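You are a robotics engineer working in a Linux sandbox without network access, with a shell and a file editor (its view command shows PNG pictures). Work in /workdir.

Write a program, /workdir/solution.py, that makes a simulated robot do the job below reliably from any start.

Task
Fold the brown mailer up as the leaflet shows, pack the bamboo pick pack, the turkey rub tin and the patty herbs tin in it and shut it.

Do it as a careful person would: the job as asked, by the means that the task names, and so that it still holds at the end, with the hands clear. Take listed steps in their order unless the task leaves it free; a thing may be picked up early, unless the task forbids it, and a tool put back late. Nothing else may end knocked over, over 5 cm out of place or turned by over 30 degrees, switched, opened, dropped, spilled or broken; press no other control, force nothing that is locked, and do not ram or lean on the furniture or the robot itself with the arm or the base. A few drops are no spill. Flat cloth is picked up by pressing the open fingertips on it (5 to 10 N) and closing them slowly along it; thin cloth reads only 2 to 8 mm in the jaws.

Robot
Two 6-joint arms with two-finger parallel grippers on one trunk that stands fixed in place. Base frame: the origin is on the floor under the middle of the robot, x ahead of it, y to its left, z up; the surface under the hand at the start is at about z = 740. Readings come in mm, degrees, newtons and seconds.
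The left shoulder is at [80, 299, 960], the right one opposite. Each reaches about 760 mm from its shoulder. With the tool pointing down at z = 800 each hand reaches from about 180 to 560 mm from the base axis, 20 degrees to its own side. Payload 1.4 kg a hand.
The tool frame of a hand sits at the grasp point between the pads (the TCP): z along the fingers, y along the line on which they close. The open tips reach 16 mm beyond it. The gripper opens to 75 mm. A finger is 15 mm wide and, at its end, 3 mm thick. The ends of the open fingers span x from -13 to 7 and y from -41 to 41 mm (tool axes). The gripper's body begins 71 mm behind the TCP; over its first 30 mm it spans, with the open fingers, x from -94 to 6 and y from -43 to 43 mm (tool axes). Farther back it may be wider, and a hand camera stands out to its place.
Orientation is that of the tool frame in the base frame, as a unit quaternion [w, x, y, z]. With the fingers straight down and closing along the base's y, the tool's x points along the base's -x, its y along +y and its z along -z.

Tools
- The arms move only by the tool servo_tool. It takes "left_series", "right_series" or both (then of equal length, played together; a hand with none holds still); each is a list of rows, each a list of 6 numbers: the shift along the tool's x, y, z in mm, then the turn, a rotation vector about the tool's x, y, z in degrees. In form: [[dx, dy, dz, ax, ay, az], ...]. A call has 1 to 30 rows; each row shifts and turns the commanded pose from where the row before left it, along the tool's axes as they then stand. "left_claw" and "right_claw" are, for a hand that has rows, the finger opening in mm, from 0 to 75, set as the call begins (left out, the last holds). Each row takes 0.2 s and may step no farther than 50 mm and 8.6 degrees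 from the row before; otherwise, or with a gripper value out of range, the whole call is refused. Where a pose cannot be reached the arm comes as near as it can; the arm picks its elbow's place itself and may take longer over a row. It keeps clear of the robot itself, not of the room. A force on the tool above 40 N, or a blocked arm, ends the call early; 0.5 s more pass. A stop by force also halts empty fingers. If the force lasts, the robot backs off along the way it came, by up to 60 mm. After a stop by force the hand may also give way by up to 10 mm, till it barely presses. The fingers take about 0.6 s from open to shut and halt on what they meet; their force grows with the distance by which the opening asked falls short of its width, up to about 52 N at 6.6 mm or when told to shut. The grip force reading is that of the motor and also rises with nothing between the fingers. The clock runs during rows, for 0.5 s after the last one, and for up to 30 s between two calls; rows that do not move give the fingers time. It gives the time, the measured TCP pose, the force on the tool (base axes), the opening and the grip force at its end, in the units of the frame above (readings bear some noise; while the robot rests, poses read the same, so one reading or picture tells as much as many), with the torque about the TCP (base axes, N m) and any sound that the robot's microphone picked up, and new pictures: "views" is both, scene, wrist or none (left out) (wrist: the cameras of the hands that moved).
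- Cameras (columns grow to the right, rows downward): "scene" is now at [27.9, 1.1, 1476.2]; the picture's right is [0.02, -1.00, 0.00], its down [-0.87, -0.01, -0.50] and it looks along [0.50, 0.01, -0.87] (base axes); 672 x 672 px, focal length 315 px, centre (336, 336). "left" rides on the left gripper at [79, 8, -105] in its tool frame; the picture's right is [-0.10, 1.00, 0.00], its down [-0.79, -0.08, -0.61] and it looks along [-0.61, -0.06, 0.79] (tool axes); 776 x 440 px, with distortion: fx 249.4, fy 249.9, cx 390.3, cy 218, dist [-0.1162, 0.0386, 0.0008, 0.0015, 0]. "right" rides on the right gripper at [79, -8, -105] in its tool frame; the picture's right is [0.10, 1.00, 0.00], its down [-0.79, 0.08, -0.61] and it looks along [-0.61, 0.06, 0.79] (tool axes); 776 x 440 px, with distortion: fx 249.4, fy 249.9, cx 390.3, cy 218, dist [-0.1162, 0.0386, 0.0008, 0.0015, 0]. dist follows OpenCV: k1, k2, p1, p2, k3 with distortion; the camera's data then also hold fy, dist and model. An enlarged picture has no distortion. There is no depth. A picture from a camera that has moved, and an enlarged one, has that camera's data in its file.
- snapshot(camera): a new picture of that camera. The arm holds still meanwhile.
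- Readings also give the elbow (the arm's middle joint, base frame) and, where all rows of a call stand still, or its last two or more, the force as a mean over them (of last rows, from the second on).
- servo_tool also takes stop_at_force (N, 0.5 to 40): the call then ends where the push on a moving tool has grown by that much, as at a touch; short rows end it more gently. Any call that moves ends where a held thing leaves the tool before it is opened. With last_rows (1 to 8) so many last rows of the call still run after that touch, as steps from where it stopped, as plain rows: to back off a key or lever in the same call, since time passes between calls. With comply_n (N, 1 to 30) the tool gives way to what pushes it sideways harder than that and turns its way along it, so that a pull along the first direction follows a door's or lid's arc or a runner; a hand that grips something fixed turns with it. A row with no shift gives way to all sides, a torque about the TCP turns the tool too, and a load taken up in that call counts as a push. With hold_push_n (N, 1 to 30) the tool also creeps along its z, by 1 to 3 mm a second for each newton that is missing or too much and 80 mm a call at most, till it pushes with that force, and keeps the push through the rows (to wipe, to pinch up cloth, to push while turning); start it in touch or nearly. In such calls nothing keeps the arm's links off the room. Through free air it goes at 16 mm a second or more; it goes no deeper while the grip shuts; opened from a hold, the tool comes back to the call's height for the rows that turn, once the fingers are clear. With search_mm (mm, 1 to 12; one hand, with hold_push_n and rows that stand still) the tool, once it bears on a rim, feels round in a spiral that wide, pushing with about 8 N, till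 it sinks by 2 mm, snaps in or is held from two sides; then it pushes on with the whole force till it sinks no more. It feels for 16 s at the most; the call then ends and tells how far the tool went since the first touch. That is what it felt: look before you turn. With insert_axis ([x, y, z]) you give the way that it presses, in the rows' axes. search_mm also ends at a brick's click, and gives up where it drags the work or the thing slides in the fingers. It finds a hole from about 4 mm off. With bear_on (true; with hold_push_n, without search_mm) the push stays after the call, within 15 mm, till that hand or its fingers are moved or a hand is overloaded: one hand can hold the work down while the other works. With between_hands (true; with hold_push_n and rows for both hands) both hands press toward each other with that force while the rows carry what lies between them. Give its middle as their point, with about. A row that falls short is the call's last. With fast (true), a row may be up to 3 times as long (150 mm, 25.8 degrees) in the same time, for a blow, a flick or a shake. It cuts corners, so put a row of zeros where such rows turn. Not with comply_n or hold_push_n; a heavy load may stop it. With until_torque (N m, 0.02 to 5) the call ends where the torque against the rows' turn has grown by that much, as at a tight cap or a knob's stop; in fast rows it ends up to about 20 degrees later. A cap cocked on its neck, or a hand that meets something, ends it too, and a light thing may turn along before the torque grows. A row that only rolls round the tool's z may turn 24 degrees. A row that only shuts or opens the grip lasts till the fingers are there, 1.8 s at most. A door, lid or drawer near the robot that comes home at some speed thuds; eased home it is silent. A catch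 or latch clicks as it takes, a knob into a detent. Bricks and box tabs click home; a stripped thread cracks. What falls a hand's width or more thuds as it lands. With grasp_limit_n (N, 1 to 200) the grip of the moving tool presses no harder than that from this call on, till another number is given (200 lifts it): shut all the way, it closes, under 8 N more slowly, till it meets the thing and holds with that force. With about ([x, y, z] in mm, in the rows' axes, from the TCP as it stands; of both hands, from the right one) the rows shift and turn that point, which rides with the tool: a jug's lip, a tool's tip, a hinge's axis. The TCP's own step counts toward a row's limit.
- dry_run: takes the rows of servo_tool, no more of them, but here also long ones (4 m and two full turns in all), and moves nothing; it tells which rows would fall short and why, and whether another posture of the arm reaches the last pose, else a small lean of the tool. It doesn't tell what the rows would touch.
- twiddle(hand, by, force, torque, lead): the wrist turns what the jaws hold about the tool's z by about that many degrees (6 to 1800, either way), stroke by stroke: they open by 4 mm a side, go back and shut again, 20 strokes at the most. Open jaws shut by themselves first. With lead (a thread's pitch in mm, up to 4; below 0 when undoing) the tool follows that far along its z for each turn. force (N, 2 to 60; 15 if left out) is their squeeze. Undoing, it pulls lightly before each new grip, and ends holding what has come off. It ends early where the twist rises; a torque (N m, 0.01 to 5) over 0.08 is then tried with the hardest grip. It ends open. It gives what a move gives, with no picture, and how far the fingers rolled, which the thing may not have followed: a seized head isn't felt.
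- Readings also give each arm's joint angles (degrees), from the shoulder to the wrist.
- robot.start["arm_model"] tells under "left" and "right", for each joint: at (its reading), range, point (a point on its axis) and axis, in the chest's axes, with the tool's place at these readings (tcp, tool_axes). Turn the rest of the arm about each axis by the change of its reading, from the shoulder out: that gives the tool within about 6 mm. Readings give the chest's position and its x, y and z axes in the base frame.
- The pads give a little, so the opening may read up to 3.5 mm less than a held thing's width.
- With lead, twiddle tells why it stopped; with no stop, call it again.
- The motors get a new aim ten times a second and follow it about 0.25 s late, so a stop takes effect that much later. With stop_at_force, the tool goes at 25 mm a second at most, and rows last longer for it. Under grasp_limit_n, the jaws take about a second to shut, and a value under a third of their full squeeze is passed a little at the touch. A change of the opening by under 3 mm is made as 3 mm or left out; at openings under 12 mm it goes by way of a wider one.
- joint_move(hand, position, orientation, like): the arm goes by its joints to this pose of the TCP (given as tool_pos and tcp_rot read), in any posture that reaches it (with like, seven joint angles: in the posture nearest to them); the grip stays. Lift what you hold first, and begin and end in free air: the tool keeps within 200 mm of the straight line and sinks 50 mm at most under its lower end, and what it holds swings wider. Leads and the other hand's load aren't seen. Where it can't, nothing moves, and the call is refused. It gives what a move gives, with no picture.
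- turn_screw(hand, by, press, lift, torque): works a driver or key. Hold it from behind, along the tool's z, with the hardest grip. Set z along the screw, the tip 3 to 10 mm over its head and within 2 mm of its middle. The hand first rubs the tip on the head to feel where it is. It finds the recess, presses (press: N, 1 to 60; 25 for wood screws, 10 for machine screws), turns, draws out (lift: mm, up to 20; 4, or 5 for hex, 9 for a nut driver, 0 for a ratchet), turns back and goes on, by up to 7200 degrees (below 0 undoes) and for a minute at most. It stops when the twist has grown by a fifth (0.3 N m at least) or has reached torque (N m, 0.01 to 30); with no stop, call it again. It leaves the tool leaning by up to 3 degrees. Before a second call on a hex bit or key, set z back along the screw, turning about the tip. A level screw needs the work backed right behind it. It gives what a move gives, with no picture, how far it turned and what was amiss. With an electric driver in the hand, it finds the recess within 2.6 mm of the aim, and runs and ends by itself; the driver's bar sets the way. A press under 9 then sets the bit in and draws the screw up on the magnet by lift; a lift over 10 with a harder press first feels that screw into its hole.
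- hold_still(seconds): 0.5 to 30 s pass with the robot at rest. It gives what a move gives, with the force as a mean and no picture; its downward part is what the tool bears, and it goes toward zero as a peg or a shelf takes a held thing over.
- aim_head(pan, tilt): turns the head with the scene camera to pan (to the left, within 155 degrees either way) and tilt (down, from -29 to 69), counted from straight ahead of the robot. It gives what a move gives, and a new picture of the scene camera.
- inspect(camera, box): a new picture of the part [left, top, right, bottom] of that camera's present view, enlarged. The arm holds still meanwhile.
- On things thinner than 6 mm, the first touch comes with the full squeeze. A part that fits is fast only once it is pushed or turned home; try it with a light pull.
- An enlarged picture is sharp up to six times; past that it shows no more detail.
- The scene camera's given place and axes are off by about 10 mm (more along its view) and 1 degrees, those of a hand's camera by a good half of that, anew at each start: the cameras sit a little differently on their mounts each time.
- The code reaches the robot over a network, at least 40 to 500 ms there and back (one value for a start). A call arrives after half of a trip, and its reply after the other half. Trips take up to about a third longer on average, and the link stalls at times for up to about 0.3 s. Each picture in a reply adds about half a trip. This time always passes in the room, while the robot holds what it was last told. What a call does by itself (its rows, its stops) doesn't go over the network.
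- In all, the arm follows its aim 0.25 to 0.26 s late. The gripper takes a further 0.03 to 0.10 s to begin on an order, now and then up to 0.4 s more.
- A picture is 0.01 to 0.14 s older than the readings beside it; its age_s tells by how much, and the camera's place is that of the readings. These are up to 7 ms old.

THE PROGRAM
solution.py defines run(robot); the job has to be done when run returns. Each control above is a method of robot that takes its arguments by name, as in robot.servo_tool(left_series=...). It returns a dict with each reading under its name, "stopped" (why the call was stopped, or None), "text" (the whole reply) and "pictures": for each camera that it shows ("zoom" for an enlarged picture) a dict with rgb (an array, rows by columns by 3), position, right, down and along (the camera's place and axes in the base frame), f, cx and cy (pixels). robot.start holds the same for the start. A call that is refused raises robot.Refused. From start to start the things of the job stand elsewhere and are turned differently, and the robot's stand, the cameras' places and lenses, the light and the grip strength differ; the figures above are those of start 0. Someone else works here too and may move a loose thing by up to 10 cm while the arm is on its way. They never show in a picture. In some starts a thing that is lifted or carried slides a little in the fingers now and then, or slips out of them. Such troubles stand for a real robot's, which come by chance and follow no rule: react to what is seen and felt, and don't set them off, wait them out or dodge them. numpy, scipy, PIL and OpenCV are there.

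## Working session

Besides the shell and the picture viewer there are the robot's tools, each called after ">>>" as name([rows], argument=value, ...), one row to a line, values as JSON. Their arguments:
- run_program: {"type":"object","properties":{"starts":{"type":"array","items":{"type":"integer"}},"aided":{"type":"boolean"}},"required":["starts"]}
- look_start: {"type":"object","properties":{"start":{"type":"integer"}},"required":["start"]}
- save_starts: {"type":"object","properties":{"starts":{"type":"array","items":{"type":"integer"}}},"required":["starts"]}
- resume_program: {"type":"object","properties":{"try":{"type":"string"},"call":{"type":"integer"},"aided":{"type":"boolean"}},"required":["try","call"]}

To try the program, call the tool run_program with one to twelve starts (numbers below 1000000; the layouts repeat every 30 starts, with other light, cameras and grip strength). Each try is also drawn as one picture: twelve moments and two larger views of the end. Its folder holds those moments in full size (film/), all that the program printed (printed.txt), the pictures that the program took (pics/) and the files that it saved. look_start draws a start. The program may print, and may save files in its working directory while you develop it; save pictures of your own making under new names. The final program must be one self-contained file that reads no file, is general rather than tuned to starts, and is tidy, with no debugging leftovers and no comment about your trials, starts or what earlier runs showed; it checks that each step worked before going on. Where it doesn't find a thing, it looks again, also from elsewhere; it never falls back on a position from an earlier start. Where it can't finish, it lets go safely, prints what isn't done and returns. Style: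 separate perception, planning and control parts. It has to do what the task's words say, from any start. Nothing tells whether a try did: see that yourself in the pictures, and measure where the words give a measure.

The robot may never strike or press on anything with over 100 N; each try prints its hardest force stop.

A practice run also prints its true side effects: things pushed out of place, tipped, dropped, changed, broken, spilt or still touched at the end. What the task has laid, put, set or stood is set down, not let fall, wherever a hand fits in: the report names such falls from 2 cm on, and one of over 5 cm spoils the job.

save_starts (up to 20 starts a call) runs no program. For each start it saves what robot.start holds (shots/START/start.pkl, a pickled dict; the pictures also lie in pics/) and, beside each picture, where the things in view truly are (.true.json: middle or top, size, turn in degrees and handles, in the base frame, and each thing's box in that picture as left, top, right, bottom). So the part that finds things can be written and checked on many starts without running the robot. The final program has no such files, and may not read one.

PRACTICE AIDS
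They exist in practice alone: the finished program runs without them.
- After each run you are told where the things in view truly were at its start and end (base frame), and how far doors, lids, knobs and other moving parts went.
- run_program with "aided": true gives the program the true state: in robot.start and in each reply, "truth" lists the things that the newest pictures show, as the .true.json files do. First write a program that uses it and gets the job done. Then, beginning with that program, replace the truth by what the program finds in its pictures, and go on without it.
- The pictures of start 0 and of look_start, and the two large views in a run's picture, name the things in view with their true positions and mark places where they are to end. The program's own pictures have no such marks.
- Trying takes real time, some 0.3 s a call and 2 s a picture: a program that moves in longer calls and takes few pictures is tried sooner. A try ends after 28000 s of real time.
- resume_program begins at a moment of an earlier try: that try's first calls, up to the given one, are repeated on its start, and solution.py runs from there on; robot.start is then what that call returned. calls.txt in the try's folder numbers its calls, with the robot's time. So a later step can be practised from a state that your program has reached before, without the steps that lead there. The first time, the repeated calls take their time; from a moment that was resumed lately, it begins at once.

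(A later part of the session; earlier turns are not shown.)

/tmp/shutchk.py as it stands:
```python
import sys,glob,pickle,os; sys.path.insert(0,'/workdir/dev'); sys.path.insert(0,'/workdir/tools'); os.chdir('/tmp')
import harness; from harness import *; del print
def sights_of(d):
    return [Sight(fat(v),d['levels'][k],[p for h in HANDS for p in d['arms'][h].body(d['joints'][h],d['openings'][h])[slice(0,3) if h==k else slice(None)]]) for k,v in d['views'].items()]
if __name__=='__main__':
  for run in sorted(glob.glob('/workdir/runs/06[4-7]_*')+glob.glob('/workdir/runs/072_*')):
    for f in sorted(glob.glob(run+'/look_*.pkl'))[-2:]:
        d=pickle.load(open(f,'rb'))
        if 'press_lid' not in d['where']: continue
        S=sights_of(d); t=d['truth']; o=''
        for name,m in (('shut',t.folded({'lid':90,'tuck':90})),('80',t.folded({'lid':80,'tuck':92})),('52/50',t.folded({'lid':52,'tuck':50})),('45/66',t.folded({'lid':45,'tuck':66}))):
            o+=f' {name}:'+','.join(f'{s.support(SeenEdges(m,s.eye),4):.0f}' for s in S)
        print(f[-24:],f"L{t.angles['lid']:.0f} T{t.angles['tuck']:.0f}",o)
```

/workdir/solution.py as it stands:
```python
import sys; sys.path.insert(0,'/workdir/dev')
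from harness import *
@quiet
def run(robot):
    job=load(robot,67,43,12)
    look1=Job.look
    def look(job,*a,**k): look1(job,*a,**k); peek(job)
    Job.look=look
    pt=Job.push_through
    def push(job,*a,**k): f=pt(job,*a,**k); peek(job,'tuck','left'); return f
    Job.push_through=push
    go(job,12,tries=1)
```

```bash
cd /workdir && cp solution.py dev/exp_t2.py && cp old/solution_v1.py solution.py && sed -i 's/; del print//' /tmp/shutchk.py && python3 /tmp/shutchk.py 2>&1 | tail -30; cat old/src_v1/68_shut.py
```

```text
064_start33/look_456.pkl L68 T104  shut:57,42,82 80:58,57,63 52/50:-4,23,76 45/66:8,7,69
064_start33/look_462.pkl L91 T86  shut:89,67,128 80:68,30,109 52/50:12,-12,131 45/66:5,-4,119
064_start34/look_494.pkl L68 T104  shut:59,36,87 80:56,53,68 52/50:6,15,79 45/66:-1,9,75
064_start34/look_500.pkl L90 T86  shut:86,57,127 80:57,31,108 52/50:9,-16,120 45/66:1,-20,122
064_start36/look_526.pkl L68 T104  shut:60,37,97 80:57,55,77 52/50:7,22,90 45/66:-4,11,84
064_start36/look_532.pkl L91 T86  shut:77,62,125 80:49,23,106 52/50:-1,-17,120 45/66:-3,-12,119
064_start37/look_763.pkl L68 T104  shut:41,14,97 80:38,26,77 52/50:-8,2,87 45/66:-6,-4,82
064_start37/look_769.pkl L90 T86  shut:77,35,124 80:47,-1,103 52/50:-5,-38,105 45/66:-7,-35,114
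064_start40/look_514.pkl L68 T104  shut:46,29,84 80:35,41,64 52/50:-10,11,74 45/66:-9,-9,71
064_start40/look_520.pkl L91 T86  shut:74,61,121 80:35,32,99 52/50:-12,-13,121 45/66:-11,-13,115
065_start31/look_515.pkl L68 T104  shut:52,36,92 80:53,51,72 52/50:2,20,82 45/66:2,14,80
065_start31/look_521.pkl L80 T91  shut:66,53,129 80:73,61,124 52/50:8,-4,113 45/66:-3,-5,122
067_start38/look_463.pkl L91 T86  shut:70,68,123 80:37,35,101 52/50:-10,-13,124 45/66:-12,-9,115
067_start41/look_484.pkl L91 T86  shut:91,69,127 80:60,29,107 52/50:12,-12,113 45/66:10,-9,122
067_start42/look_510.pkl L91 T90  shut:76,54,128 80:42,29,107 52/50:-2,-23,134 45/66:-3,-18,123
067_start43/look_498.pkl L91 T90  shut:62,67,123 80:39,33,102 52/50:-11,-10,121 45/66:-15,-7,117
067_start45/look_520.pkl L91 T86  shut:68,56,127 80:42,28,106 52/50:-1,-18,117 45/66:-6,-20,121
067_start47/look_491.pkl L91 T90  shut:86,61,121 80:60,27,102 52/50:2,-20,107 45/66:-1,-18,115
072_start43/look_561.pkl L51 T46  shut:46,24,115 80:51,25,97 52/50:52,3,93 45/66:62,29,106
# ======================================================================================
# Steps: the lid
# ======================================================================================

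def clamp_lid(job, hand):
    rig, fingers = job.rig, LidHand(hand)

    def open_clamp():
        return pose(fingers.clamp(job.mailer).tool[:3, 3], fingers.clamp(job.mailer.folded({"lid": -6})).tool[:3, :3])

    job.stand_by(hand)
    rig.swing({hand: backed_off(open_clamp(), 100)}, claws={hand: 55})
    rig.settle(hand, within=2)
    job.look()
    mailer = job.mailer
    job.work(hand, open_clamp(), speed=90)
    job.pinch(hand, fingers.clamp(mailer), "lid")
    job.expect({"lid": 12})
    job.work(hand, fingers.clamp(mailer, 5), fingers.clamp(job.mailer, 5), speed=60)
    job.holder = hand
    job.look()


def fold_wing(job, hand):
    """Rolls a wing on to the lid with one finger, and pinches both."""
    rig, fingers, mailer = job.rig, LidHand(hand), job.mailer
    start = mailer.angles[fingers.wing]
    ready = fingers.folding(mailer, start, gap=22)
    rig.swing({hand: backed_off(ready.tool, 40)}, claws={hand: WIDE_OPEN})
    job.work(hand, ready, fingers.folding(mailer, start, gap=6), speed=90)
    job.work(hand, *[fingers.folding(mailer, angle, 3.3 * min((angle - start) / 15, 1))
                     for angle in np.linspace(start, 130, 11)[1:]], speed=80)
    job.work(hand, fingers.pinching(mailer), claw=45, speed=40, wait=1)
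    job.pinch(hand, fingers.pinching(mailer), "lid", layers=2)
    job.expect({fingers.wing: 172})
    rig.follow({hand: [fingers.clamp(mailer, 4)], other(hand): [LidHand(other(hand)).clamp(mailer, 1)]})
    job.holder = hand
    job.look()


def let_go_of_lid(job, hand, opening, distance):
    tool, job.holder = job.rig.tool(hand), other(hand)
    job.work(hand, tool)
    del job.grips[hand]
    job.work(hand, tool, claw=opening, wait=2)
    job.work(hand, backed_off(LidHand(hand).clamp(job.mailer).tool, distance))


def lower_lid(job, angle):
    """Both hands lower the lid part of the way, and slide the mailer to where the right wrist can go on."""
    mailer, place = job.mailer, on_table(480, 0, -82)
    states = [mailer.moved(blend(mailer.place, place, share)).folded({"lid": (1 - share) * mailer.angles["lid"] + share * angle})
              for share in np.linspace(0, 1, 6)[1:]]
    job.rig.follow({hand: [LidHand(hand).clamp(state, 2.5) for state in states] for hand in HANDS}, speed=70)
    job.mailer = states[-1]
    job.look()


def tuck_in(job):
    """The left hand folds the tuck flap under the lid, and the right one lowers it behind the front wall."""
    rig, mailer = job.rig, job.mailer
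    force = job.push_through(tuck_sweep(mailer), 122, speed=70)
    states = [mailer.folded({"lid": angle}) for angle in np.linspace(mailer.angles["lid"], 66, 4)[1:]]
    pushes = [tuck_sweep(state).aim(122, force) for state in states]
    rig.follow({"left": pushes, "right": [LidHand("right").clamp(state, 5).against(push) for state, push in zip(states, pushes)]},
               speed=50)
    job.mailer = states[-1].folded({"tuck": 102})
    job.work("left", tuck_sweep(job.mailer).aim(108, 1), tuck_sweep(job.mailer).aim(100, gap=15), speed=70)
    job.look()


def hand_lid_over(job):
    """The left hand comes on top of the lid, and the right one lets go of it."""
    job.work("left", raised(job.rig.goal["left"].tool, 55), lid_press(job.mailer, gap=15), lid_press(job.mailer, 2), speed=90)
    job.holder = None
    job.let_go("right", opening=11)
    job.stand_by("right")
    job.expect({"wing+": 102})
    job.look()


def press_lid_home(job):
    rig, mailer = job.rig, job.mailer
    presses = [(max(angle, mailer.angles["lid"]), force) for angle, force in ((75, 4), (83, 5), (90, 7), (90, 12))]
    rig.line("left", *[lid_press(mailer.folded({"lid": angle}), force) for angle, force in presses], speed=50, wait=3)
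    job.expect({"lid": 90, "tuck": 90, "wing+": 100, "wing-": 100})
    rig.line("left", lid_press(job.mailer), lid_press(job.mailer, gap=50), speed=80)
    job.stand_by("left")
    job.look()


def jog_mailer(job):
    """Gives the mailer a few short pushes from behind, so that a tin which has crept under the tuck flap slides back."""
    rig, mailer = job.rig, job.mailer
    rig.swing({"left": jog(mailer, 85, 125)}, claws={"left": 0})
    rig.line("left", jog(mailer, 85))
    rig.line("left", *[jog(mailer, y) for y in (48, 75, 36, 63, 24, 51)], speed=200)
    rig.line("left", jog(mailer, 51, 125))
    job.mailer = mailer.moved(mailer.place @ pose([0, -38, 0]))
    job.stand_by("left")
    job.look()


def fold_lid_down(job):
    set_box_free(job)
    clamp_lid(job, "left")
    job.stand_by("right")
    fold_wing(job, "right")
    let_go_of_lid(job, "left", 30, 95)
    fold_wing(job, "left")
    lower_lid(job, 53)
    let_go_of_lid(job, "left", 18, 60)
    job.expect({"wing-": 102})
    job.look()
    tuck_in(job)
    hand_lid_over(job)
    press_lid_home(job)


def shut(job):
    if job.mailer.angles["lid"] < 60:
        fold_lid_down(job)
    for _ in range(2):
        if job.mailer.angles["lid"] < 86:
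            jog_mailer(job)
            job.rig.swing({"left": lid_press(job.mailer, gap=50).tool})
            press_lid_home(job)
    job.park(*HANDS)
    if job.mailer.angles["lid"] < 86:
        raise Trouble("the lid doesn't stay shut")
```

```bash
cd /workdir && cat src/36_track.py && cat src/60_job.py
```

```text
# ======================================================================================
# Perception: the mailer in any state of folding
#
# The edges of its panels are matched to the pictures of all cameras at once: where card meets
# something else by the change of hue, where card lies before card by the change of light.
# ======================================================================================

class Edges:
    """Points along the cut edges and the creases of all panels, on the flat blank."""

    def __init__(self, spacing=6.0):
        panels, points, normals, cut = [], [], [], []
        for index, (name, panel) in enumerate(PANELS.items()):
            for edge, (a, b) in enumerate(zip(panel.outline, np.roll(panel.outline, -1, 0))):
                along, count = unit([*(b - a), 0]), int(np.linalg.norm(b - a) // spacing)
                on_crease = np.linalg.norm(np.cross(panel.axis, [*(a + b) / 2, CARD / 2] - panel.pivot)) < 0.5
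                if edge not in panel.joined or (on_crease and panel.parent):
                    for share in (np.arange(count) + 0.5) / max(count, 1):
                        panels.append(index)
                        points.append([*(a + share * (b - a)), CARD / 2])
                        normals.append([along[1], -along[0], 0])
                        cut.append(not on_crease)
        self.panels, self.points, self.normals, self.cut = map(np.array, (panels, points, normals, cut))


def hangs_on(name, crease):
    return name is not None and (name == crease or hangs_on(PANELS[name].parent, crease))


def _panel_map():
    """Which panel covers each square millimetre of the blank, counted from 1."""
    cells = np.zeros((500, 500), np.uint8)
    for index, panel in enumerate(PANELS.values()):
        cv2.fillPoly(cells, [np.round(panel.outline + MAP_ORIGIN).astype(np.int32)], index + 1)
    return cells.T


EDGES = Edges()
MAP_ORIGIN = np.array([250, 160])
PANEL_MAP = _panel_map()
MOVED_BY = np.array([[hangs_on(name, crease) for crease in CREASES] for name in PANELS])


def first_hits(frames, eye, points):
    """How far before each point the line of sight first meets a panel: below 0 behind it, minus infinity if it meets none."""
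    turns, shifts = frames[:, :3, :3], frames[:, :3, 3]
    origins, rays = (eye - shifts)[:, None] @ turns, (points - eye) @ turns
    shares = (CARD / 2 - origins[..., 2]) / (rays[..., 2] + 1e-9)
    cells = np.clip(origins[..., :2] + shares[..., None] * rays[..., :2] + MAP_ORIGIN + 0.5, 0, 499).astype(int)
    hit = (PANEL_MAP[cells[..., 0], cells[..., 1]] == np.arange(1, len(frames) + 1)[:, None]) & (shares > 0)
    return (1 - np.where(hit, shares, np.inf).min(0)) * np.linalg.norm(points - eye, axis=1)


class SeenEdges:
    """The mailer's edge points as a camera would see them.  `across` points out of the panel, square to the line of sight."""

    def __init__(self, mailer, eye):
        frames = np.array([mailer.frame(name) for name in PANELS])
        turns = frames[EDGES.panels, :3, :3]
        middles = np.einsum("nij,nj->ni", turns, EDGES.points) + frames[EDGES.panels, :3, 3]
        outward, faces = np.einsum("nij,nj->ni", turns, EDGES.normals), turns[:, :, 2]
        rays = (middles - eye) / np.linalg.norm(middles - eye, axis=1)[:, None]
        across = np.cross(np.cross(faces, outward), rays)
        self.length = np.linalg.norm(across, axis=1) + 1e-9
        self.breadth = np.abs((across * outward).sum(1)) / self.length
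        self.across = across * (np.sign((across * outward).sum(1)) / self.length)[:, None]
        self.outward, self.middles = outward, middles
        thickness = CARD / 2 * np.where(EDGES.cut, np.abs((faces * self.across).sum(1)), 1)
        self.rims = middles + thickness[:, None] * self.across
        visible = first_hits(frames, eye, middles - 2 * outward) < 2
        backdrop = first_hits(frames, eye, self.rims + 2.5 * self.across)
        folds = np.abs([0, *mailer.angles.values()])[EDGES.panels] > 45
        self.skyline = visible & np.isinf(backdrop)
        self.inner = visible & np.isfinite(backdrop) & (backdrop < 2) & (EDGES.cut | folds)


class Sight:
    """What a picture says of the card: how much each pixel is like it, and where it has sharp lines.  NaN where hidden."""

    def __init__(self, view, card_brownness, obstacles):
        self.view, self.eye = view, view.camera[:3, 3]
        hidden = np.zeros(view.rgb.shape[:2], np.uint8)
        for part in obstacles:
            pixels = view.pixels(part)
            pixels = np.clip(pixels[np.isfinite(pixels[:, 0])], -9999, 9999).astype(np.int32)
            if len(pixels) > 2:
                cv2.fillConvexPoly(hidden, cv2.convexHull(pixels), 1)
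        hues = hue(view.rgb)
        coloured = np.abs(hues[..., 0] + 0.62 * hues[..., 1] - 0.02) > 0.3
        hidden |= cv2.dilate(cv2.morphologyEx(coloured.astype(np.uint8), cv2.MORPH_OPEN, np.ones((3, 3))), np.ones((7, 7)))
        unknown = np.where(hidden, np.nan, 0).astype(np.float32)
        self.brown = np.minimum(brownness(view.rgb) - card_brownness, 0.1) + unknown
        self.card = np.clip((self.brown + 0.24) / 0.16, 0, 1)
        light = np.log(view.rgb[..., 0] + view.rgb[..., 1] + 30)
        slopes = [cv2.Sobel(light, cv2.CV_32F, dx, 1 - dx) ** 2 for dx in (0, 1)]
        ridges = np.sqrt(cv2.GaussianBlur(sum(slopes), (0, 0), 1.2))
        self.ridges = ridges / np.median(ridges[brownness(view.rgb) > card_brownness - 0.3]) + unknown
        self.lines = np.clip((cv2.dilate(np.nan_to_num(self.ridges), np.ones((5, 5))) - 2.2) / 2, 0, 1) + unknown

    def read(self, picture, points):
        return self.sample(picture, self.view.pixels(points))

    @staticmethod
    def sample(picture, pixels):
        flat = np.nan_to_num(pixels, nan=-9, posinf=-9, neginf=-9).astype(np.float32).reshape(-1, pixels.shape[-2], 2)
        return cv2.remap(picture, flat, None, cv2.INTER_LINEAR, borderValue=np.nan).reshape(pixels.shape[:-1])

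    def support(self, edges, slack, move=lambda points: points):
        """How much the picture speaks for these edges, each within some slack.  `move` may give many places for them."""
        depth = np.minimum(slack / (edges.breadth + 1e-3), 14)[:, None]
        inside = self.read(self.card, move(edges.middles - depth * edges.outward))
        outside = self.read(self.card, move(edges.rims + slack * edges.across))
        lines = self.read(self.lines, move(edges.middles))
        weight = edges.length * np.minimum(edges.breadth / 0.25, 1)
        score = np.nan_to_num(inside - 1) + np.nan_to_num(inside * (1 - 1.7 * outside)) * edges.skyline
        return (weight * score + edges.length * np.nan_to_num(inside * 0.6 * (lines - 0.4)) * edges.inner).sum(-1)

    def offsets(self, edges, span):
        """How far across each edge point the nearest fitting edge of the picture lies, and how sure it is (NaN if hidden)."""
        points = np.where(edges.skyline[:, None], edges.rims, edges.middles)
        pixels = self.view.pixels(points)
        steps = self.view.pixels(points + edges.across) - pixels
        pixel = (steps / np.linalg.norm(steps, axis=1)[:, None])[:, None]
        offsets = np.linspace(-span, span, int(2 * span) + 9)
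        line = pixels[:, None] + offsets[:, None] * steps[:, None]
        gate = self.sample(self.card, line - 3 * pixel) * (1 - self.sample(self.card, line + 3 * pixel))
        drop = self.sample(self.brown, line - pixel) - self.sample(self.brown, line + pixel)
        ridges = self.sample(self.ridges, line)
        strength = np.where(edges.skyline[:, None], drop / 0.15, ridges / 4)
        fitting = np.where(edges.skyline[:, None], gate, (ridges > 2.8) * self.sample(self.card, line))
        peaks = (strength > np.roll(strength, 1, 1)) & (strength >= np.roll(strength, -1, 1))
        weight = np.nan_to_num(peaks * fitting * np.exp(-0.5 * (offsets / span) ** 2) / np.maximum(strength, 1) ** 0.7)
        found, score = peak_offsets(np.nan_to_num(strength), weight, offsets)
        trust = np.clip(2 * score - 0.5, 0, 1) * edges.length * (edges.skyline + 0.4 * edges.inner)
        return found, trust + 0 * gate[:, len(offsets) // 2]


class Tracker:
    """Fits the mailer to pictures, beginning with what is expected.

    A crease is the less sure, the more it is expected to have moved since it was last seen; `doubts` holds the least
    spread for each.  `holds` lists the gripped panels, each with points between the fingers (base frame) and where on
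    the flat blank these are.
    """

    PIVOT = PANELS["back"].pivot

    def __init__(self, expected, seen, doubts, sights, holds):
        self.expected, self.sights, self.holds = expected, sights, holds
        self.changes = np.array([expected.angles[crease] - seen.angles[crease] for crease in CREASES])
        rocking = [2, 10, 2] if abs(expected.tilt()) > 8 else [0.2, 0.2, 0.2]
        folding = np.maximum([doubts[crease] for crease in CREASES], (10 + 0.4 * np.abs(self.changes)) * (self.changes != 0))
        self.spreads = np.r_[25, 25, rocking, 8, folding]

    def state(self, values):
        """The mailer after a shift and a turn about its back crease, and with its creases folded further."""
        place = self.expected.place @ pose(self.PIVOT) @ twist(values[:6]) @ pose(-self.PIVOT)
        return Mailer(place, dict(zip(CREASES, values[6:] + list(self.expected.angles.values()))))

    def locate(self, reach):
        """The best fit within a reach of the expected place, and the share of the outline in view that agrees with it."""
        values = self._refine(np.zeros(len(self.spreads)), [], (4, 4))[0]
        values = self._search_place(values, reach)
        if np.abs(self.changes).max() > 20:
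            values = max([values] + [np.r_[values[:6], -share * self.changes] for share in np.linspace(0, 1, 21)], key=self._merit)
        for index in 6 + np.flatnonzero(self.spreads[6:] > 5):
            values = self._search_angle(values, index)
        values, agreement = self._refine(values, self.sights, (14, 10, 7, 5, 3, 3))
        return self.state(values), agreement

    def _search_place(self, values, reach):
        mailer, step = self.state(values), max(reach / 10, 5)
        edges = [SeenEdges(mailer, sight.eye) for sight in self.sights]
        shifts = np.stack(np.meshgrid(*[np.arange(-reach, reach + 1, step)] * 2, [0]), -1).reshape(-1, 3)
        pivot, best = carry(mailer.place, self.PIVOT), (-np.inf, None)
        for yaw in np.arange(-reach, reach + 1, 2 * step) / 4:
            def move(points):
                return carry(about(pivot, rot_z(yaw)), points) + (shifts @ self.expected.place[:3, :3].T * [1, 1, 0])[:, None]
            scores = sum(sight.support(seen, step, move) for sight, seen in zip(self.sights, edges))
            scores -= 0.2 * np.linalg.norm(shifts, axis=1) + 0.5 * abs(yaw)
            if scores.max() > best[0]:
                best = scores.max(), np.r_[shifts[scores.argmax()], 0, 0, yaw, np.zeros(len(CREASES))]
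        return values + best[1]

    def _search_angle(self, values, index):
        crease = CREASES[index - 6]
        panel, spread = PANELS[crease], self.spreads[index]
        lever = np.linalg.norm(np.cross(panel.axis, EDGES.points[MOVED_BY[EDGES.panels, index - 6]] - panel.pivot), axis=1).max()
        step = min(np.degrees(7 / lever), 4)
        changes = np.arange(-(2.5 * spread // step), 2.5 * spread // step + 1) * step
        changes = changes[np.abs(self.expected.angles[crease] + changes - 75) < 105]
        return max([values] + [np.r_[values[:index], change, values[index + 1:]] for change in changes], key=self._merit)

    def _merit(self, values):
        mailer = self.state(values)
        return (sum(sight.support(SeenEdges(mailer, sight.eye), 4) for sight in self.sights)
                - 2 * np.abs(values / self.spreads)[6:].sum() - np.log1p(self._slips(mailer)[0] ** 2).sum())

    def _slopes(self, mailer, panels, points, directions):
        """How far points of panels move along directions, for each unit of each value."""
        axes = np.vstack([mailer.place[:3, :3].T] + [mailer.direction(crease, *PANELS[crease].axis) for crease in CREASES])
        pivots = np.array([carry(mailer.place, self.PIVOT)] * 3 + [mailer.point(crease, *PANELS[crease].pivot) for crease in CREASES])
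        turning = np.radians(np.cross(points, directions) @ axes.T - directions @ np.cross(axes, pivots).T)
        turning[:, 3:] *= MOVED_BY[panels]
        return np.c_[directions @ self.expected.place[:3, :3], turning]

    def _slips(self, mailer):
        """How far the gripped panels are from the fingers, in units of what is likely; and the slopes of that."""
        misses, slopes = [np.zeros(0)], [np.zeros((0, len(self.spreads)))]
        for name, points, on_blank in self.holds:
            frame = mailer.frame(name)
            for direction in (frame[:3, :3] / [5, 5, 1.5]).T:
                misses.append((points - carry(frame, on_blank)) @ direction)
                slopes.append(self._slopes(mailer, list(PANELS).index(name), carry(frame, on_blank), np.tile(direction, (len(points), 1))))
        return np.concatenate(misses), np.vstack(slopes)

    def _refine(self, values, sights, spans):
        """Robust least squares on the edges.  Each camera may sit a little off its known place."""
        count, agreed, in_view = len(values), 0, 0
        play = np.concatenate([self.spreads] + [[0.3] * 3 + [0.02] * 3 if sight.view.name == "scene" else [1.5] * 3 + [0.5] * 3
                                                for sight in sights])
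        values = np.r_[values, np.zeros(len(play) - count)]
        for span in spans:
            mailer, agreed, in_view = self.state(values[:count]), 0, 0
            misses, slopes = self._slips(mailer)
            rows = [(misses, np.pad(slopes, ((0, 0), (0, len(play) - count))), np.ones(len(misses)))]
            for index, sight in enumerate(sights):
                edges, own = SeenEdges(mailer, sight.eye), slice(count + 6 * index, count + 6 * index + 6)
                slopes = np.zeros((len(edges.rims), len(play)))
                slopes[:, :count] = self._slopes(mailer, EDGES.panels, edges.rims, edges.across)
                slopes[:, own] = np.c_[edges.across, np.radians(np.cross(edges.rims - sight.eye, edges.across))]
                drift = (slopes[:, own] @ values[own])[:, None] * edges.across
                edges.rims, edges.middles = edges.rims + drift, edges.middles + drift
                found, trust = sight.offsets(edges, span)
                used, scale = trust > 0, max(span / 3.5, 1.2)
                rows.append((found[used] / scale, slopes[used] / scale, 0.4 * trust[used]))
                clear = edges.skyline & np.isfinite(trust) & (edges.breadth > 0.2)
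                agreed, in_view = agreed + (clear & used & (np.abs(found) < 2)).sum(), in_view + clear.sum()
            misses, slopes, trust = (np.concatenate(column) for column in zip(*rows))
            step = np.zeros(len(play))
            for _ in range(4):
                weighted = slopes.T * trust / (1 + (misses - slopes @ step) ** 2)
                step = np.linalg.solve(weighted @ slopes + np.diag(play ** -2.0), weighted @ misses - values / play ** 2)
            values = values + step
        return values[:count], agreed / (in_view + 20)
# ======================================================================================
# Control: the state of the job, and moves that several steps use
# ======================================================================================

LID_EDGE = "lid and wing"


class Job:
    """What is known of the work.  The holder is the hand that keeps the mailer still; `grips` names gripped panels."""

    def __init__(self, robot):
        self.rig = Rig(robot)
        self.mailer = self.seen = self.layout = self.holder = None
        self.grips, self.seats, self.places = {}, {}, {}
        self.latched = set()

    # -- looking --

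    def look(self, searches=((30, 3), (110, 3), (60, 30))):
        """Corrects what is expected of the mailer by pictures of all cameras.

        Each search tells how far off its place (mm) and its creases (degrees) may be; the first that fits is taken.
        """
        rig, expected = self.rig, self.mailer
        held = {hand: panel for hand, panel in self.grips.items() if panel in PANELS}
        for hand, panel in held.items():
            if rig.opening(hand) < 1:
                raise Trouble(f"the panel '{panel}' has slipped from the {hand} hand")
        holds = [(panel, rig.point(hand, PADS), self.seats[hand]) for hand, panel in held.items()]
        sights = [rig.sight(rig.view(hand)) for hand in HANDS]
        for reach, doubt in searches:
            scene = rig.sight(rig.close_view(expected.point("floor", 0, 40, 40), 270 + reach))
            doubts = {crease: 0.3 if crease in self.latched else doubt for crease in CREASES}
            mailer, agreement = Tracker(expected, self.seen, doubts, sights + [scene], holds).locate(reach)
            if agreement > 0.6:
                self.mailer = self.seen = mailer
                for hand in held:
                    self._note_seat(hand)
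                return
        raise Trouble("the mailer is not seen as it should be")

    def look_afresh(self):
        """Finds out how the mailer has sprung back after it was let go: from afar, then from both sides."""
        self.mailer = self.seen = self.mailer.moved(levelled(self.mailer.place))
        self.look(((40, 30), (110, 30)))
        for hand in HANDS:
            self.stand_by(hand)
        self.look(((30, 15),))

    def _note_seat(self, hand):
        """Notes where on the flat blank a hand grips."""
        pads = carry(inverse(self.mailer.frame(self.grips[hand])), self.rig.point(hand, PADS))
        self.seats[hand] = pads * [1, 1, 0] + [0, 0, CARD / 2]

    def expect(self, angles):
        self.mailer = self.mailer.folded(angles)

    def find_blank(self):
        """Finds the flat blank.  Gives the picture that shows it."""
        rig = self.rig
        for _ in range(3):
            rough = find_blank(rig.look_over())
            if rough is not None:
                view = rig.close_view(carry(rough, BLANK_PIVOT), 290)
                sighting = fit_blank(view, rough)
                if sighting is not None:
                    self.mailer = self.seen = Mailer(levelled(view.camera @ sighting))
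                    return view
        raise Trouble("the flat mailer was not found")

    def find_items(self, items):
        """Finds items on the table; where the head camera doesn't see one, the hands look for it."""
        rig, found = self.rig, {}

        def search(view):
            for item in items:
                sighting = find_item(view, item)
                if sighting is not None and sighting[1] > found.get(item, (None, 0.5))[1]:
                    found[item] = sighting
            return len(found) == len(items)

        spots = [(self.places[item][:3, 3], 190) for item in items if item in self.places]
        spots += [((470, y, TABLE_Z), 300) for y in (310, -310, 0)]
        lookouts = [(hand, y) for y in (380, 150) for hand in HANDS]
        if not any(search(rig.close_view(*spot)) for spot in spots) and \
                not any(search(self._view_from_above(*lookout)) for lookout in lookouts):
            raise Trouble(" and ".join(item.name for item in items if item not in found) + " not found")
        self.places.update({item: place for item, (place, _) in found.items()})

    def _view_from_above(self, hand, y):
        self.rig.swing({hand: tool_at([360, outward(hand) * y, 1000], hand_turn(0, 0))})
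        view = self.rig.view(hand)
        self.park(hand)
        return view

    # -- free moves --

    def park(self, *hands):
        self.rig.swing({hand: parked(hand) for hand in hands})

    def stand_by(self, hand):
        self.rig.swing({hand: beside(self.mailer, hand)})

    def let_go(self, hand, opening=28):
        """Takes the force off a hand, opens it by so much if it grips, and draws it back along its fingers."""
        rig, tool = self.rig, self.rig.tool(hand)
        if self.holder == hand:
            self.holder = None
        self.work(hand, tool)
        if self.grips.pop(hand, None):
            self.work(hand, tool, claw=min(rig.opening(hand) + opening, WIDE_OPEN), grasp_limit_n=200, wait=2)
        else:
            tool = raised(tool, 15)
        self.work(hand, tool, backed_off(tool, 75), speed=150)

    def hover(self, slides):
        """Brings the shut fingers over the starts of their slides."""
        self.rig.swing({hand: raised(slide.aim(0).tool, 45) for hand, slide in slides.items()}, claws=dict.fromkeys(slides, 0))

    def slide(self, slides, press=3.5):
        """Presses the shut fingers on a thing and slides it over the table."""
        rig = self.rig
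        rig.follow({hand: [raised(slide.aim(0).tool, 9)] for hand, slide in slides.items()}, speed=80)
        rig.follow({hand: [raised(slide.aim(0).tool, -3), slide.aim(0, press)] for hand, slide in slides.items()}, speed=GENTLY)
        rig.follow({hand: [slide.aim(share, press, 0.5 * press) for share in (0.02, 0.25, 0.5, 0.75, 1)]
                    for hand, slide in slides.items()}, speed=80)
        rig.follow({hand: [Aim(rig.tool(hand), press * DOWN, rig.goal[hand].point), rig.tool(hand), raised(rig.tool(hand), 50)]
                    for hand in slides})

    # -- one hand holds the mailer, the other works on it --

    def approach(self, hand, plan, opening):
        """Brings a hand near the aim that a plan gives for the mailer, and makes sure that the mailer is still there."""
        for _ in range(3):
            place = self.mailer.place
            self.rig.swing({hand: raised(backed_off(plan(self.mailer).tool, 70), 12)}, claws={hand: opening})
            self.look()
            if apart(self.mailer.place, place) < 20:
                return plan(self.mailer)
            self.rig.line(hand, raised(self.rig.goal[hand].tool, 50))
        raise Trouble("the mailer doesn't lie still")

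    def hold(self, hand, plan, force=18.0):
        """Presses the mailer on the table."""
        rig, aim = self.rig, self.approach(hand, plan, 0)
        rig.line(hand, raised(aim.tool, 9), speed=90)
        rig.line(hand, raised(aim.tool, -3), speed=GENTLY)
        force = min(force, rig.strongest(hand, DOWN, aim.point, lag=85))
        self.holder = hand
        self.work(hand, Aim(rig.tool(hand), force * DOWN, aim.point), speed=90)
        self.look()

    def work(self, hand, *aims, claw=None, **options):
        """Moves a hand through aims, while the holder takes its push."""
        paths = {hand: [aim if isinstance(aim, Aim) else Aim(aim) for aim in aims]}
        if self.holder == other(hand):
            held = self.rig.goal[self.holder]
            if self.grips.get(self.holder) == LID_EDGE:
                paths[self.holder] = [LidHand(self.holder).steadying(self.mailer, held.tool, aim, 2 * self.mailer.angles["lid"])
                                      for aim in paths[hand]]
            elif self.grips.get(self.holder) in ("lid", "tuck"):
                paths[self.holder] = [Aim(held.tool, 5 * DOWN, held.point).against(aim) for aim in paths[hand]]
            else:
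                paths[self.holder] = [Aim(held.tool, [*(-0.55 * aim.force[:2]), held.force[2]], held.point)
                                      for aim in paths[hand]]
        self.rig.follow(paths, claws=None if claw is None else {hand: claw}, **options)

    def pinch(self, hand, aim, panel, force=200):
        """Shuts the fingers on a panel and checks that they have it."""
        self.grips[hand] = panel
        self.work(hand, aim, claw=0, grasp_limit_n=force, wait=4)
        if abs(self.rig.opening(hand) - CARD + 0.5) > 1.5:
            raise Trouble(f"the {hand} hand missed the panel '{panel}'")
        self._note_seat(hand)

    def push_through(self, sweep, end, speed=80):
        """Brings the shut fingers to a panel and folds it to an angle.  Gives the force that this took."""
        rig, hand, start = self.rig, sweep.hand, sweep.start
        ready = sweep.aim(start, gap=16)
        rig.swing({hand: backed_off(ready.tool, 50)}, claws={hand: 0})
        self.work(hand, ready, sweep.aim(start, gap=2), speed=90)
        angles = np.linspace(start, end, int((end - start) / 12) + 2)[1:]
        self.work(hand, *[sweep.aim(angle, sweep.force(angle)) for angle in angles], speed=speed)
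        return sweep.force(end)
```

```bash
cd /workdir && cat src/44_folds.py | sed -n 95,230p; cat src/68_shut.py
```

```text
        panel = PANELS[crease]
        self.radius = np.linalg.norm(np.cross(panel.axis, [*self.spot, CARD / 2] - panel.pivot))
        self.drag = drag * np.cross([0, 0, 1], panel.axis)

    def aim(self, angle, force=0.0, gap=0.0):
        state = self.mailer.folded({self.crease: angle})
        normal = state.direction(self.crease, 0, 0, 1)
        rotation = attitude(self.mailer, self.hand, *between(self.leanings, angle))
        return touch(state.point(self.crease, *self.spot, -gap), rotation, normal,
                     force * (normal + state.direction(self.crease, *self.drag)) + min(force, self.weight) * DOWN)

    def force(self, angle):
        """A crease that has been folded before gives easily up to the angle of that fold."""
        share = np.clip((angle - self.start) / (11 + 0.8 * max(self.start, 0)), 0, 1)
        return share * between(self.torques, angle)[0] / self.radius

    def lag(self, angle, tool):
        """By how many degrees the fingers are short of an angle."""
        aim, normal = self.aim(angle), self.mailer.folded({self.crease: angle}).direction(self.crease, 0, 0, 1)
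        return np.degrees((carry(aim.tool, aim.point) - carry(tool, aim.point)) @ normal / self.radius)


def ear_sweep(mailer, hand, wall):
    if wall == "front":
        spot, leanings = (139, -79), [(-15, 15, 36, 0), (45, 33, 25, 45), (100, 40, 12, 80), (170, 28, 0, 90)]
    else:
        spot, leanings = (139, 74), [(15, 54, -8, 100), (40, 54, 0, 100), (60, 54, 16, 95), (80, 46, 24, 60),
                                     (100, 38, 22, 20), (120, 32, 16, -10), (160, 28, 22, -10)]
    return Sweep(mailer, hand, f"{wall}_ear{SIDES[side_of(hand)]}", spot, leanings, [(0, 90)], 1.0 * (wall == "back"))


def ear_grip(mailer, hand, force=0.0):
    """The fingers on both faces of a back ear, by which the back wall is pulled upright."""
    side = side_of(hand)
    ear = "back_ear" + SIDES[side]
    tool = grip(mailer, ear, (side * 127, 92), -90 - side * 38, side).tool
    return Aim(tool, force * unit(mailer.direction("back", 0, -1, 1)))


class Roll:
    """Raising a side wall, rolling its inner wall over the ears, and pinching the two together."""

    OPENING = 75.0
    REACH = 22.0

    def __init__(self, mailer, hand):
        self.mailer, self.hand, self.side = mailer, hand, side_of(hand)
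        self.outer, self.rim, self.inner = (kind + SIDES[self.side] for kind in ("outer", "rim", "inner"))
        self.far_finger = np.array([0.0, self.side * (self.OPENING / 2 + 1.5), TIP[2]])

    def state(self, raised, rolled=0.0):
        rim = min(0.7 * rolled, 90)
        return self.mailer.folded({self.outer: raised, self.rim: rim, self.inner: rolled - rim})

    def raising(self, angle, force=0.0, gap=0.0):
        """The shut fingers under the end of the inner wall."""
        state, slope = self.state(angle), max(angle, 62.0)
        along = self.mailer.direction("floor", self.side * cos(slope), 0, sin(slope))
        normal = self.mailer.direction("floor", -self.side * sin(slope), 0, cos(slope))
        place = state.point(self.inner, self.side * 230.2, 0, 0) - self.REACH * along - gap * normal
        push = state.direction(self.inner, -self.side * np.tan(np.radians(max(slope - angle - 20, 0))), 0, 1)
        return touch(place, attitude(self.mailer, self.hand, *between([(45, 40, 10), (90, 25, 22)], angle), 90), normal,
                     force * push)

    def rolling(self, angle):
        """The far one of the open fingers on the inner wall.  It drags toward the wall's end, so that the rim folds."""
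        state, lever = self.state(90, angle), between([(45, 26), (130, 42)], angle)[0]
        rotation = attitude(self.mailer, self.hand, *between([(45, 10), (90, 0)], angle), 28, 90)
        return Aim(tool_at(state.point(self.inner, self.side * (168 + lever), 0, -1), rotation, self.far_finger),
                   125 / lever * state.direction(self.inner, self.side * 0.6, 0, 1), self.far_finger)

    def straddling(self, height, force=0.0):
        """The fingers on both sides of the double wall."""
        place = self.mailer.point("floor", self.side * 95, 0, height)
        return Aim(tool_at(place, attitude(self.mailer, self.hand, 0, 28, 90)), force * DOWN)


class LidHand:
    """A hand that lies level at a side edge of the lid, with one finger before the lid and one behind."""

    ALONG = 174.0
    LEVER = 38.0
    LOOSE = 15.5

    def __init__(self, hand):
        self.side = side_of(hand)
        self.wing = "wing" + SIDES[self.side]

    def on_lid(self, mailer, weight=0.0):
        """The fingers on both faces of the lid, over its flat wing.  They bear on its hinge."""
        tool = grip(mailer, "lid", (self.side * 64, self.ALONG), 90 + 110 * self.side, self.side).tool
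        return Aim(tool, weight * DOWN, carry(inverse(tool), mailer.point("lid", self.side * 45, HINGE, CARD / 2)))

    def on_tuck(self, mailer, weight=0.0):
        """The fingers on both faces of the tuck flap.  They bear on its crease."""
        tool = grip(mailer, "tuck", (self.side * 66, 257), 90 + 110 * self.side, -self.side).tool
        return Aim(tool, weight * DOWN, carry(inverse(tool), mailer.point("lid", self.side * 45, HINGE + LID, CARD / 2)))

    def on_edge(self, mailer, weight=0.0, inward=0.0):
        """The fingers loosely round the lid and its wing; a wing that is pinched flat would keep too sharp a fold."""
        return Aim(shifted(self.on_lid(mailer).tool, mailer.direction("lid", 0, 0, (self.LOOSE - CARD) / 2)),
                   mailer.direction("lid", -self.side * inward, -weight, 0))

    def steadying(self, mailer, tool, push, torque):
        """The loose fingers make up what the other hand's push lacks of a torque (N mm) that shuts the lid."""
        given = np.cross(push.place() - mailer.point("lid", 0, HINGE, CARD / 2), push.force) @ mailer.direction("lid", 1, 0, 0)
        return Aim(tool, mailer.direction("lid", 0, -2 * cos(mailer.angles["lid"]), max((torque - given) / (self.ALONG - HINGE), -2.5)))

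    def folding(self, mailer, angle, force=0.0, gap=0.0):
        """The front one of the wide open fingers on the outside of the wing."""
        state, finger = mailer.folded({self.wing: angle}), [0, self.side * (39 + 1.5 * cos(angle)), TIP[2]]
        place = state.point(self.wing, self.side * (WING_X + self.LEVER), self.ALONG, -gap)
        return Aim(tool_at(place, self.on_lid(state).tool[:3, :3], finger), state.direction(self.wing, 0, 0, force), finger)


def tuck_sweep(mailer):
    leanings = [(slope - mailer.angles["lid"], inward, back, 0)
                for slope, inward, back in ((40, 40, 0), (60, 42, 3), (113, 35, 15), (173, 30, 42))]
    return Sweep(mailer, "left", "tuck", (-40, 271), leanings, [(0, 250)], drag=0.15)


def jog(mailer, y, height=35):
    """The left hand's shut fingers behind the mailer."""
    return tool_at(mailer.point("floor", 0, y, height), attitude(mailer, "left", 45, -8, 0))


def lid_press(mailer, force=0.0, gap=0.0):
    """The left hand's shut fingers on top of the lid, near its front edge."""
    normal = mailer.direction("lid", 0, 0, 1)
    return touch(mailer.point("lid", -10, 214, -gap), attitude(mailer, "left", 20, 8, 20), normal, force * normal)


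# ======================================================================================
# Steps: the lid
# ======================================================================================

UPRIGHT = 7


def hold_lid(job, hand, panel, plan, angle):
    """Makes a hand the holder, by the lid or its tuck flap, and brings the lid to an angle; the other hand lets go."""
    rig, former = job.rig, job.holder

    def open_grip():
        mailer = job.mailer
        return pose(plan(mailer).tool[:3, 3], plan(mailer.folded({"lid": max(mailer.angles["lid"], -6)})).tool[:3, :3])

    job.stand_by(hand)
    rig.swing({hand: backed_off(open_grip(), 90)}, claws={hand: 50 if panel == "lid" else 36})
    rig.settle(hand, within=2)
    job.look()
    job.work(hand, open_grip(), speed=90)
    job.pinch(hand, plan(job.mailer), panel)
    job.work(hand, plan(job.mailer, 5))
    job.holder = hand
    if former:
        job.let_go(former)
    turn_lid(job, plan, angle)


def turn_lid(job, plan, angle):
    states = [job.mailer.folded({"lid": stop}) for stop in np.linspace(job.mailer.angles["lid"], angle, 4)[1:]]
    job.rig.line(job.holder, *[plan(state, 5) for state in states], speed=60)
    job.mailer = states[-1]
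    job.look()


def crease_tuck(job):
    """Folds the tuck flap once while the lid is held firmly, so that it gives more easily later."""
    sweep, end, rest = tuck_sweep(job.mailer), 96, 50
    job.stand_by("left")
    force = job.push_through(sweep, end, speed=70)
    clear = sweep.aim(rest, gap=15)
    job.work("left", sweep.aim(end - 10, 0.2 * force), sweep.aim(rest + 15), sweep.aim(rest), clear, backed_off(clear.tool, 30))
    job.expect({"tuck": rest})
    job.stand_by("left")


def fold_wing(job, hand):
    """Rolls a wing toward the lid with one finger, and closes the fingers loosely on both."""
    rig, fingers, mailer = job.rig, LidHand(hand), job.mailer
    start = mailer.angles[fingers.wing]
    ready = fingers.folding(mailer, start, gap=22)
    rig.swing({hand: backed_off(ready.tool, 40)}, claws={hand: WIDE_OPEN})
    job.work(hand, ready, fingers.folding(mailer, start, gap=6), speed=90)
    job.work(hand, *[fingers.folding(mailer, angle, 3.3 * min((angle - start) / 15, 1))
                     for angle in np.linspace(start, 130, 11)[1:]], speed=80)
    job.work(hand, fingers.on_edge(mailer, inward=2), claw=45, speed=40, wait=1)
    job.grips[hand] = LID_EDGE
    job.work(hand, fingers.on_edge(mailer, inward=2), claw=fingers.LOOSE, wait=3)
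    job.work(hand, fingers.on_edge(mailer))
    job.expect({fingers.wing: 162})
    job.look()
    if job.mailer.angles[fingers.wing] < 145:
        raise Trouble(f"the {hand} wing has slipped from the finger")


def make_way_for_wrist(job):
    """Both hands slide the mailer to where the right wrist can lower the lid, and the left one lets go."""
    rig, mailer = job.rig, job.mailer
    states = [mailer.moved(blend(mailer.place, on_table(472, 0, -85), share)) for share in np.linspace(0, 1, 4)[1:]]
    rig.follow({"left": [LidHand("left").on_tuck(state, 1.5) for state in states],
                "right": [LidHand("right").on_edge(state, 1) for state in states]}, speed=60)
    job.mailer, job.holder = states[-1], "right"
    job.let_go("left")
    job.stand_by("left")
    job.look()


def tuck_in(job):
    """The left hand folds the tuck flap under the lid, and both lower it behind the front wall."""
    rig, mailer, fingers = job.rig, job.mailer, LidHand("right")
    force = job.push_through(tuck_sweep(mailer), 116, speed=70)
    states = [mailer.folded({"lid": angle}) for angle in np.linspace(mailer.angles["lid"], 66, 7)[1:]]
    pushes = [tuck_sweep(state).aim(114, 0.55 * force) for state in states]
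    rig.follow({"left": pushes, "right": [fingers.steadying(state, fingers.on_edge(state).tool, push, min(7 * state.angles["lid"], 270))
                                          for state, push in zip(states, pushes)]}, speed=50)
    job.mailer = states[-1].folded({"tuck": 102})
    job.work("left", tuck_sweep(job.mailer).aim(108, 1), tuck_sweep(job.mailer).aim(100, gap=15), speed=70)
    job.look()


def hand_lid_over(job):
    """The left hand comes on top of the lid, and the right one lets go of it."""
    job.work("left", raised(job.rig.goal["left"].tool, 55), lid_press(job.mailer, gap=15), lid_press(job.mailer, 2), speed=90)
    job.holder = None
    job.let_go("right", opening=3)
    job.stand_by("right")
    job.expect({"wing+": 93})
    job.look()


def press_lid_home(job):
    rig, mailer = job.rig, job.mailer
    presses = [(max(angle, mailer.angles["lid"]), force) for angle, force in ((75, 4), (83, 5), (90, 7), (90, 12))]
    rig.line("left", *[lid_press(mailer.folded({"lid": angle}), force) for angle, force in presses], speed=50, wait=3)
    job.expect({"lid": 90, "tuck": 90, "wing+": 93, "wing-": 93})
    rig.line("left", lid_press(job.mailer), lid_press(job.mailer, gap=50), speed=80)
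    job.stand_by("left")
    job.look()


def jog_mailer(job):
    """Gives the mailer a few short pushes from behind, so that a tin which has crept under the tuck flap slides back."""
    rig, mailer = job.rig, job.mailer
    rig.swing({"left": jog(mailer, 85, 125)}, claws={"left": 0})
    rig.line("left", jog(mailer, 85))
    rig.line("left", *[jog(mailer, y) for y in (48, 75, 36, 63, 24, 51)], speed=200)
    rig.line("left", jog(mailer, 51, 125))
    job.mailer = mailer.moved(mailer.place @ pose([0, -38, 0]))
    job.stand_by("left")
    job.look()


def fold_lid_down(job):
    set_box_free(job)
    on_lid = LidHand("right").on_lid
    if job.mailer.angles["wing+"] < 30:
        hold_lid(job, "right", "lid", on_lid, 46)
        crease_tuck(job)
        turn_lid(job, on_lid, UPRIGHT)
        fold_wing(job, "left")
        job.let_go("left", opening=12)
        job.expect({"wing-": 95})
    hold_lid(job, "left", "tuck", LidHand("left").on_tuck, UPRIGHT)
    fold_wing(job, "right")
    make_way_for_wrist(job)
    tuck_in(job)
    hand_lid_over(job)
    press_lid_home(job)


def shut(job):
    if job.mailer.angles["lid"] < 60:
        fold_lid_down(job)
    for _ in range(2):
        if job.mailer.angles["lid"] < 86:
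            jog_mailer(job)
            job.rig.swing({"left": lid_press(job.mailer, gap=50).tool})
            press_lid_home(job)
    job.park(*HANDS)
    if job.mailer.angles["lid"] < 86:
        raise Trouble("the lid doesn't stay shut")
```

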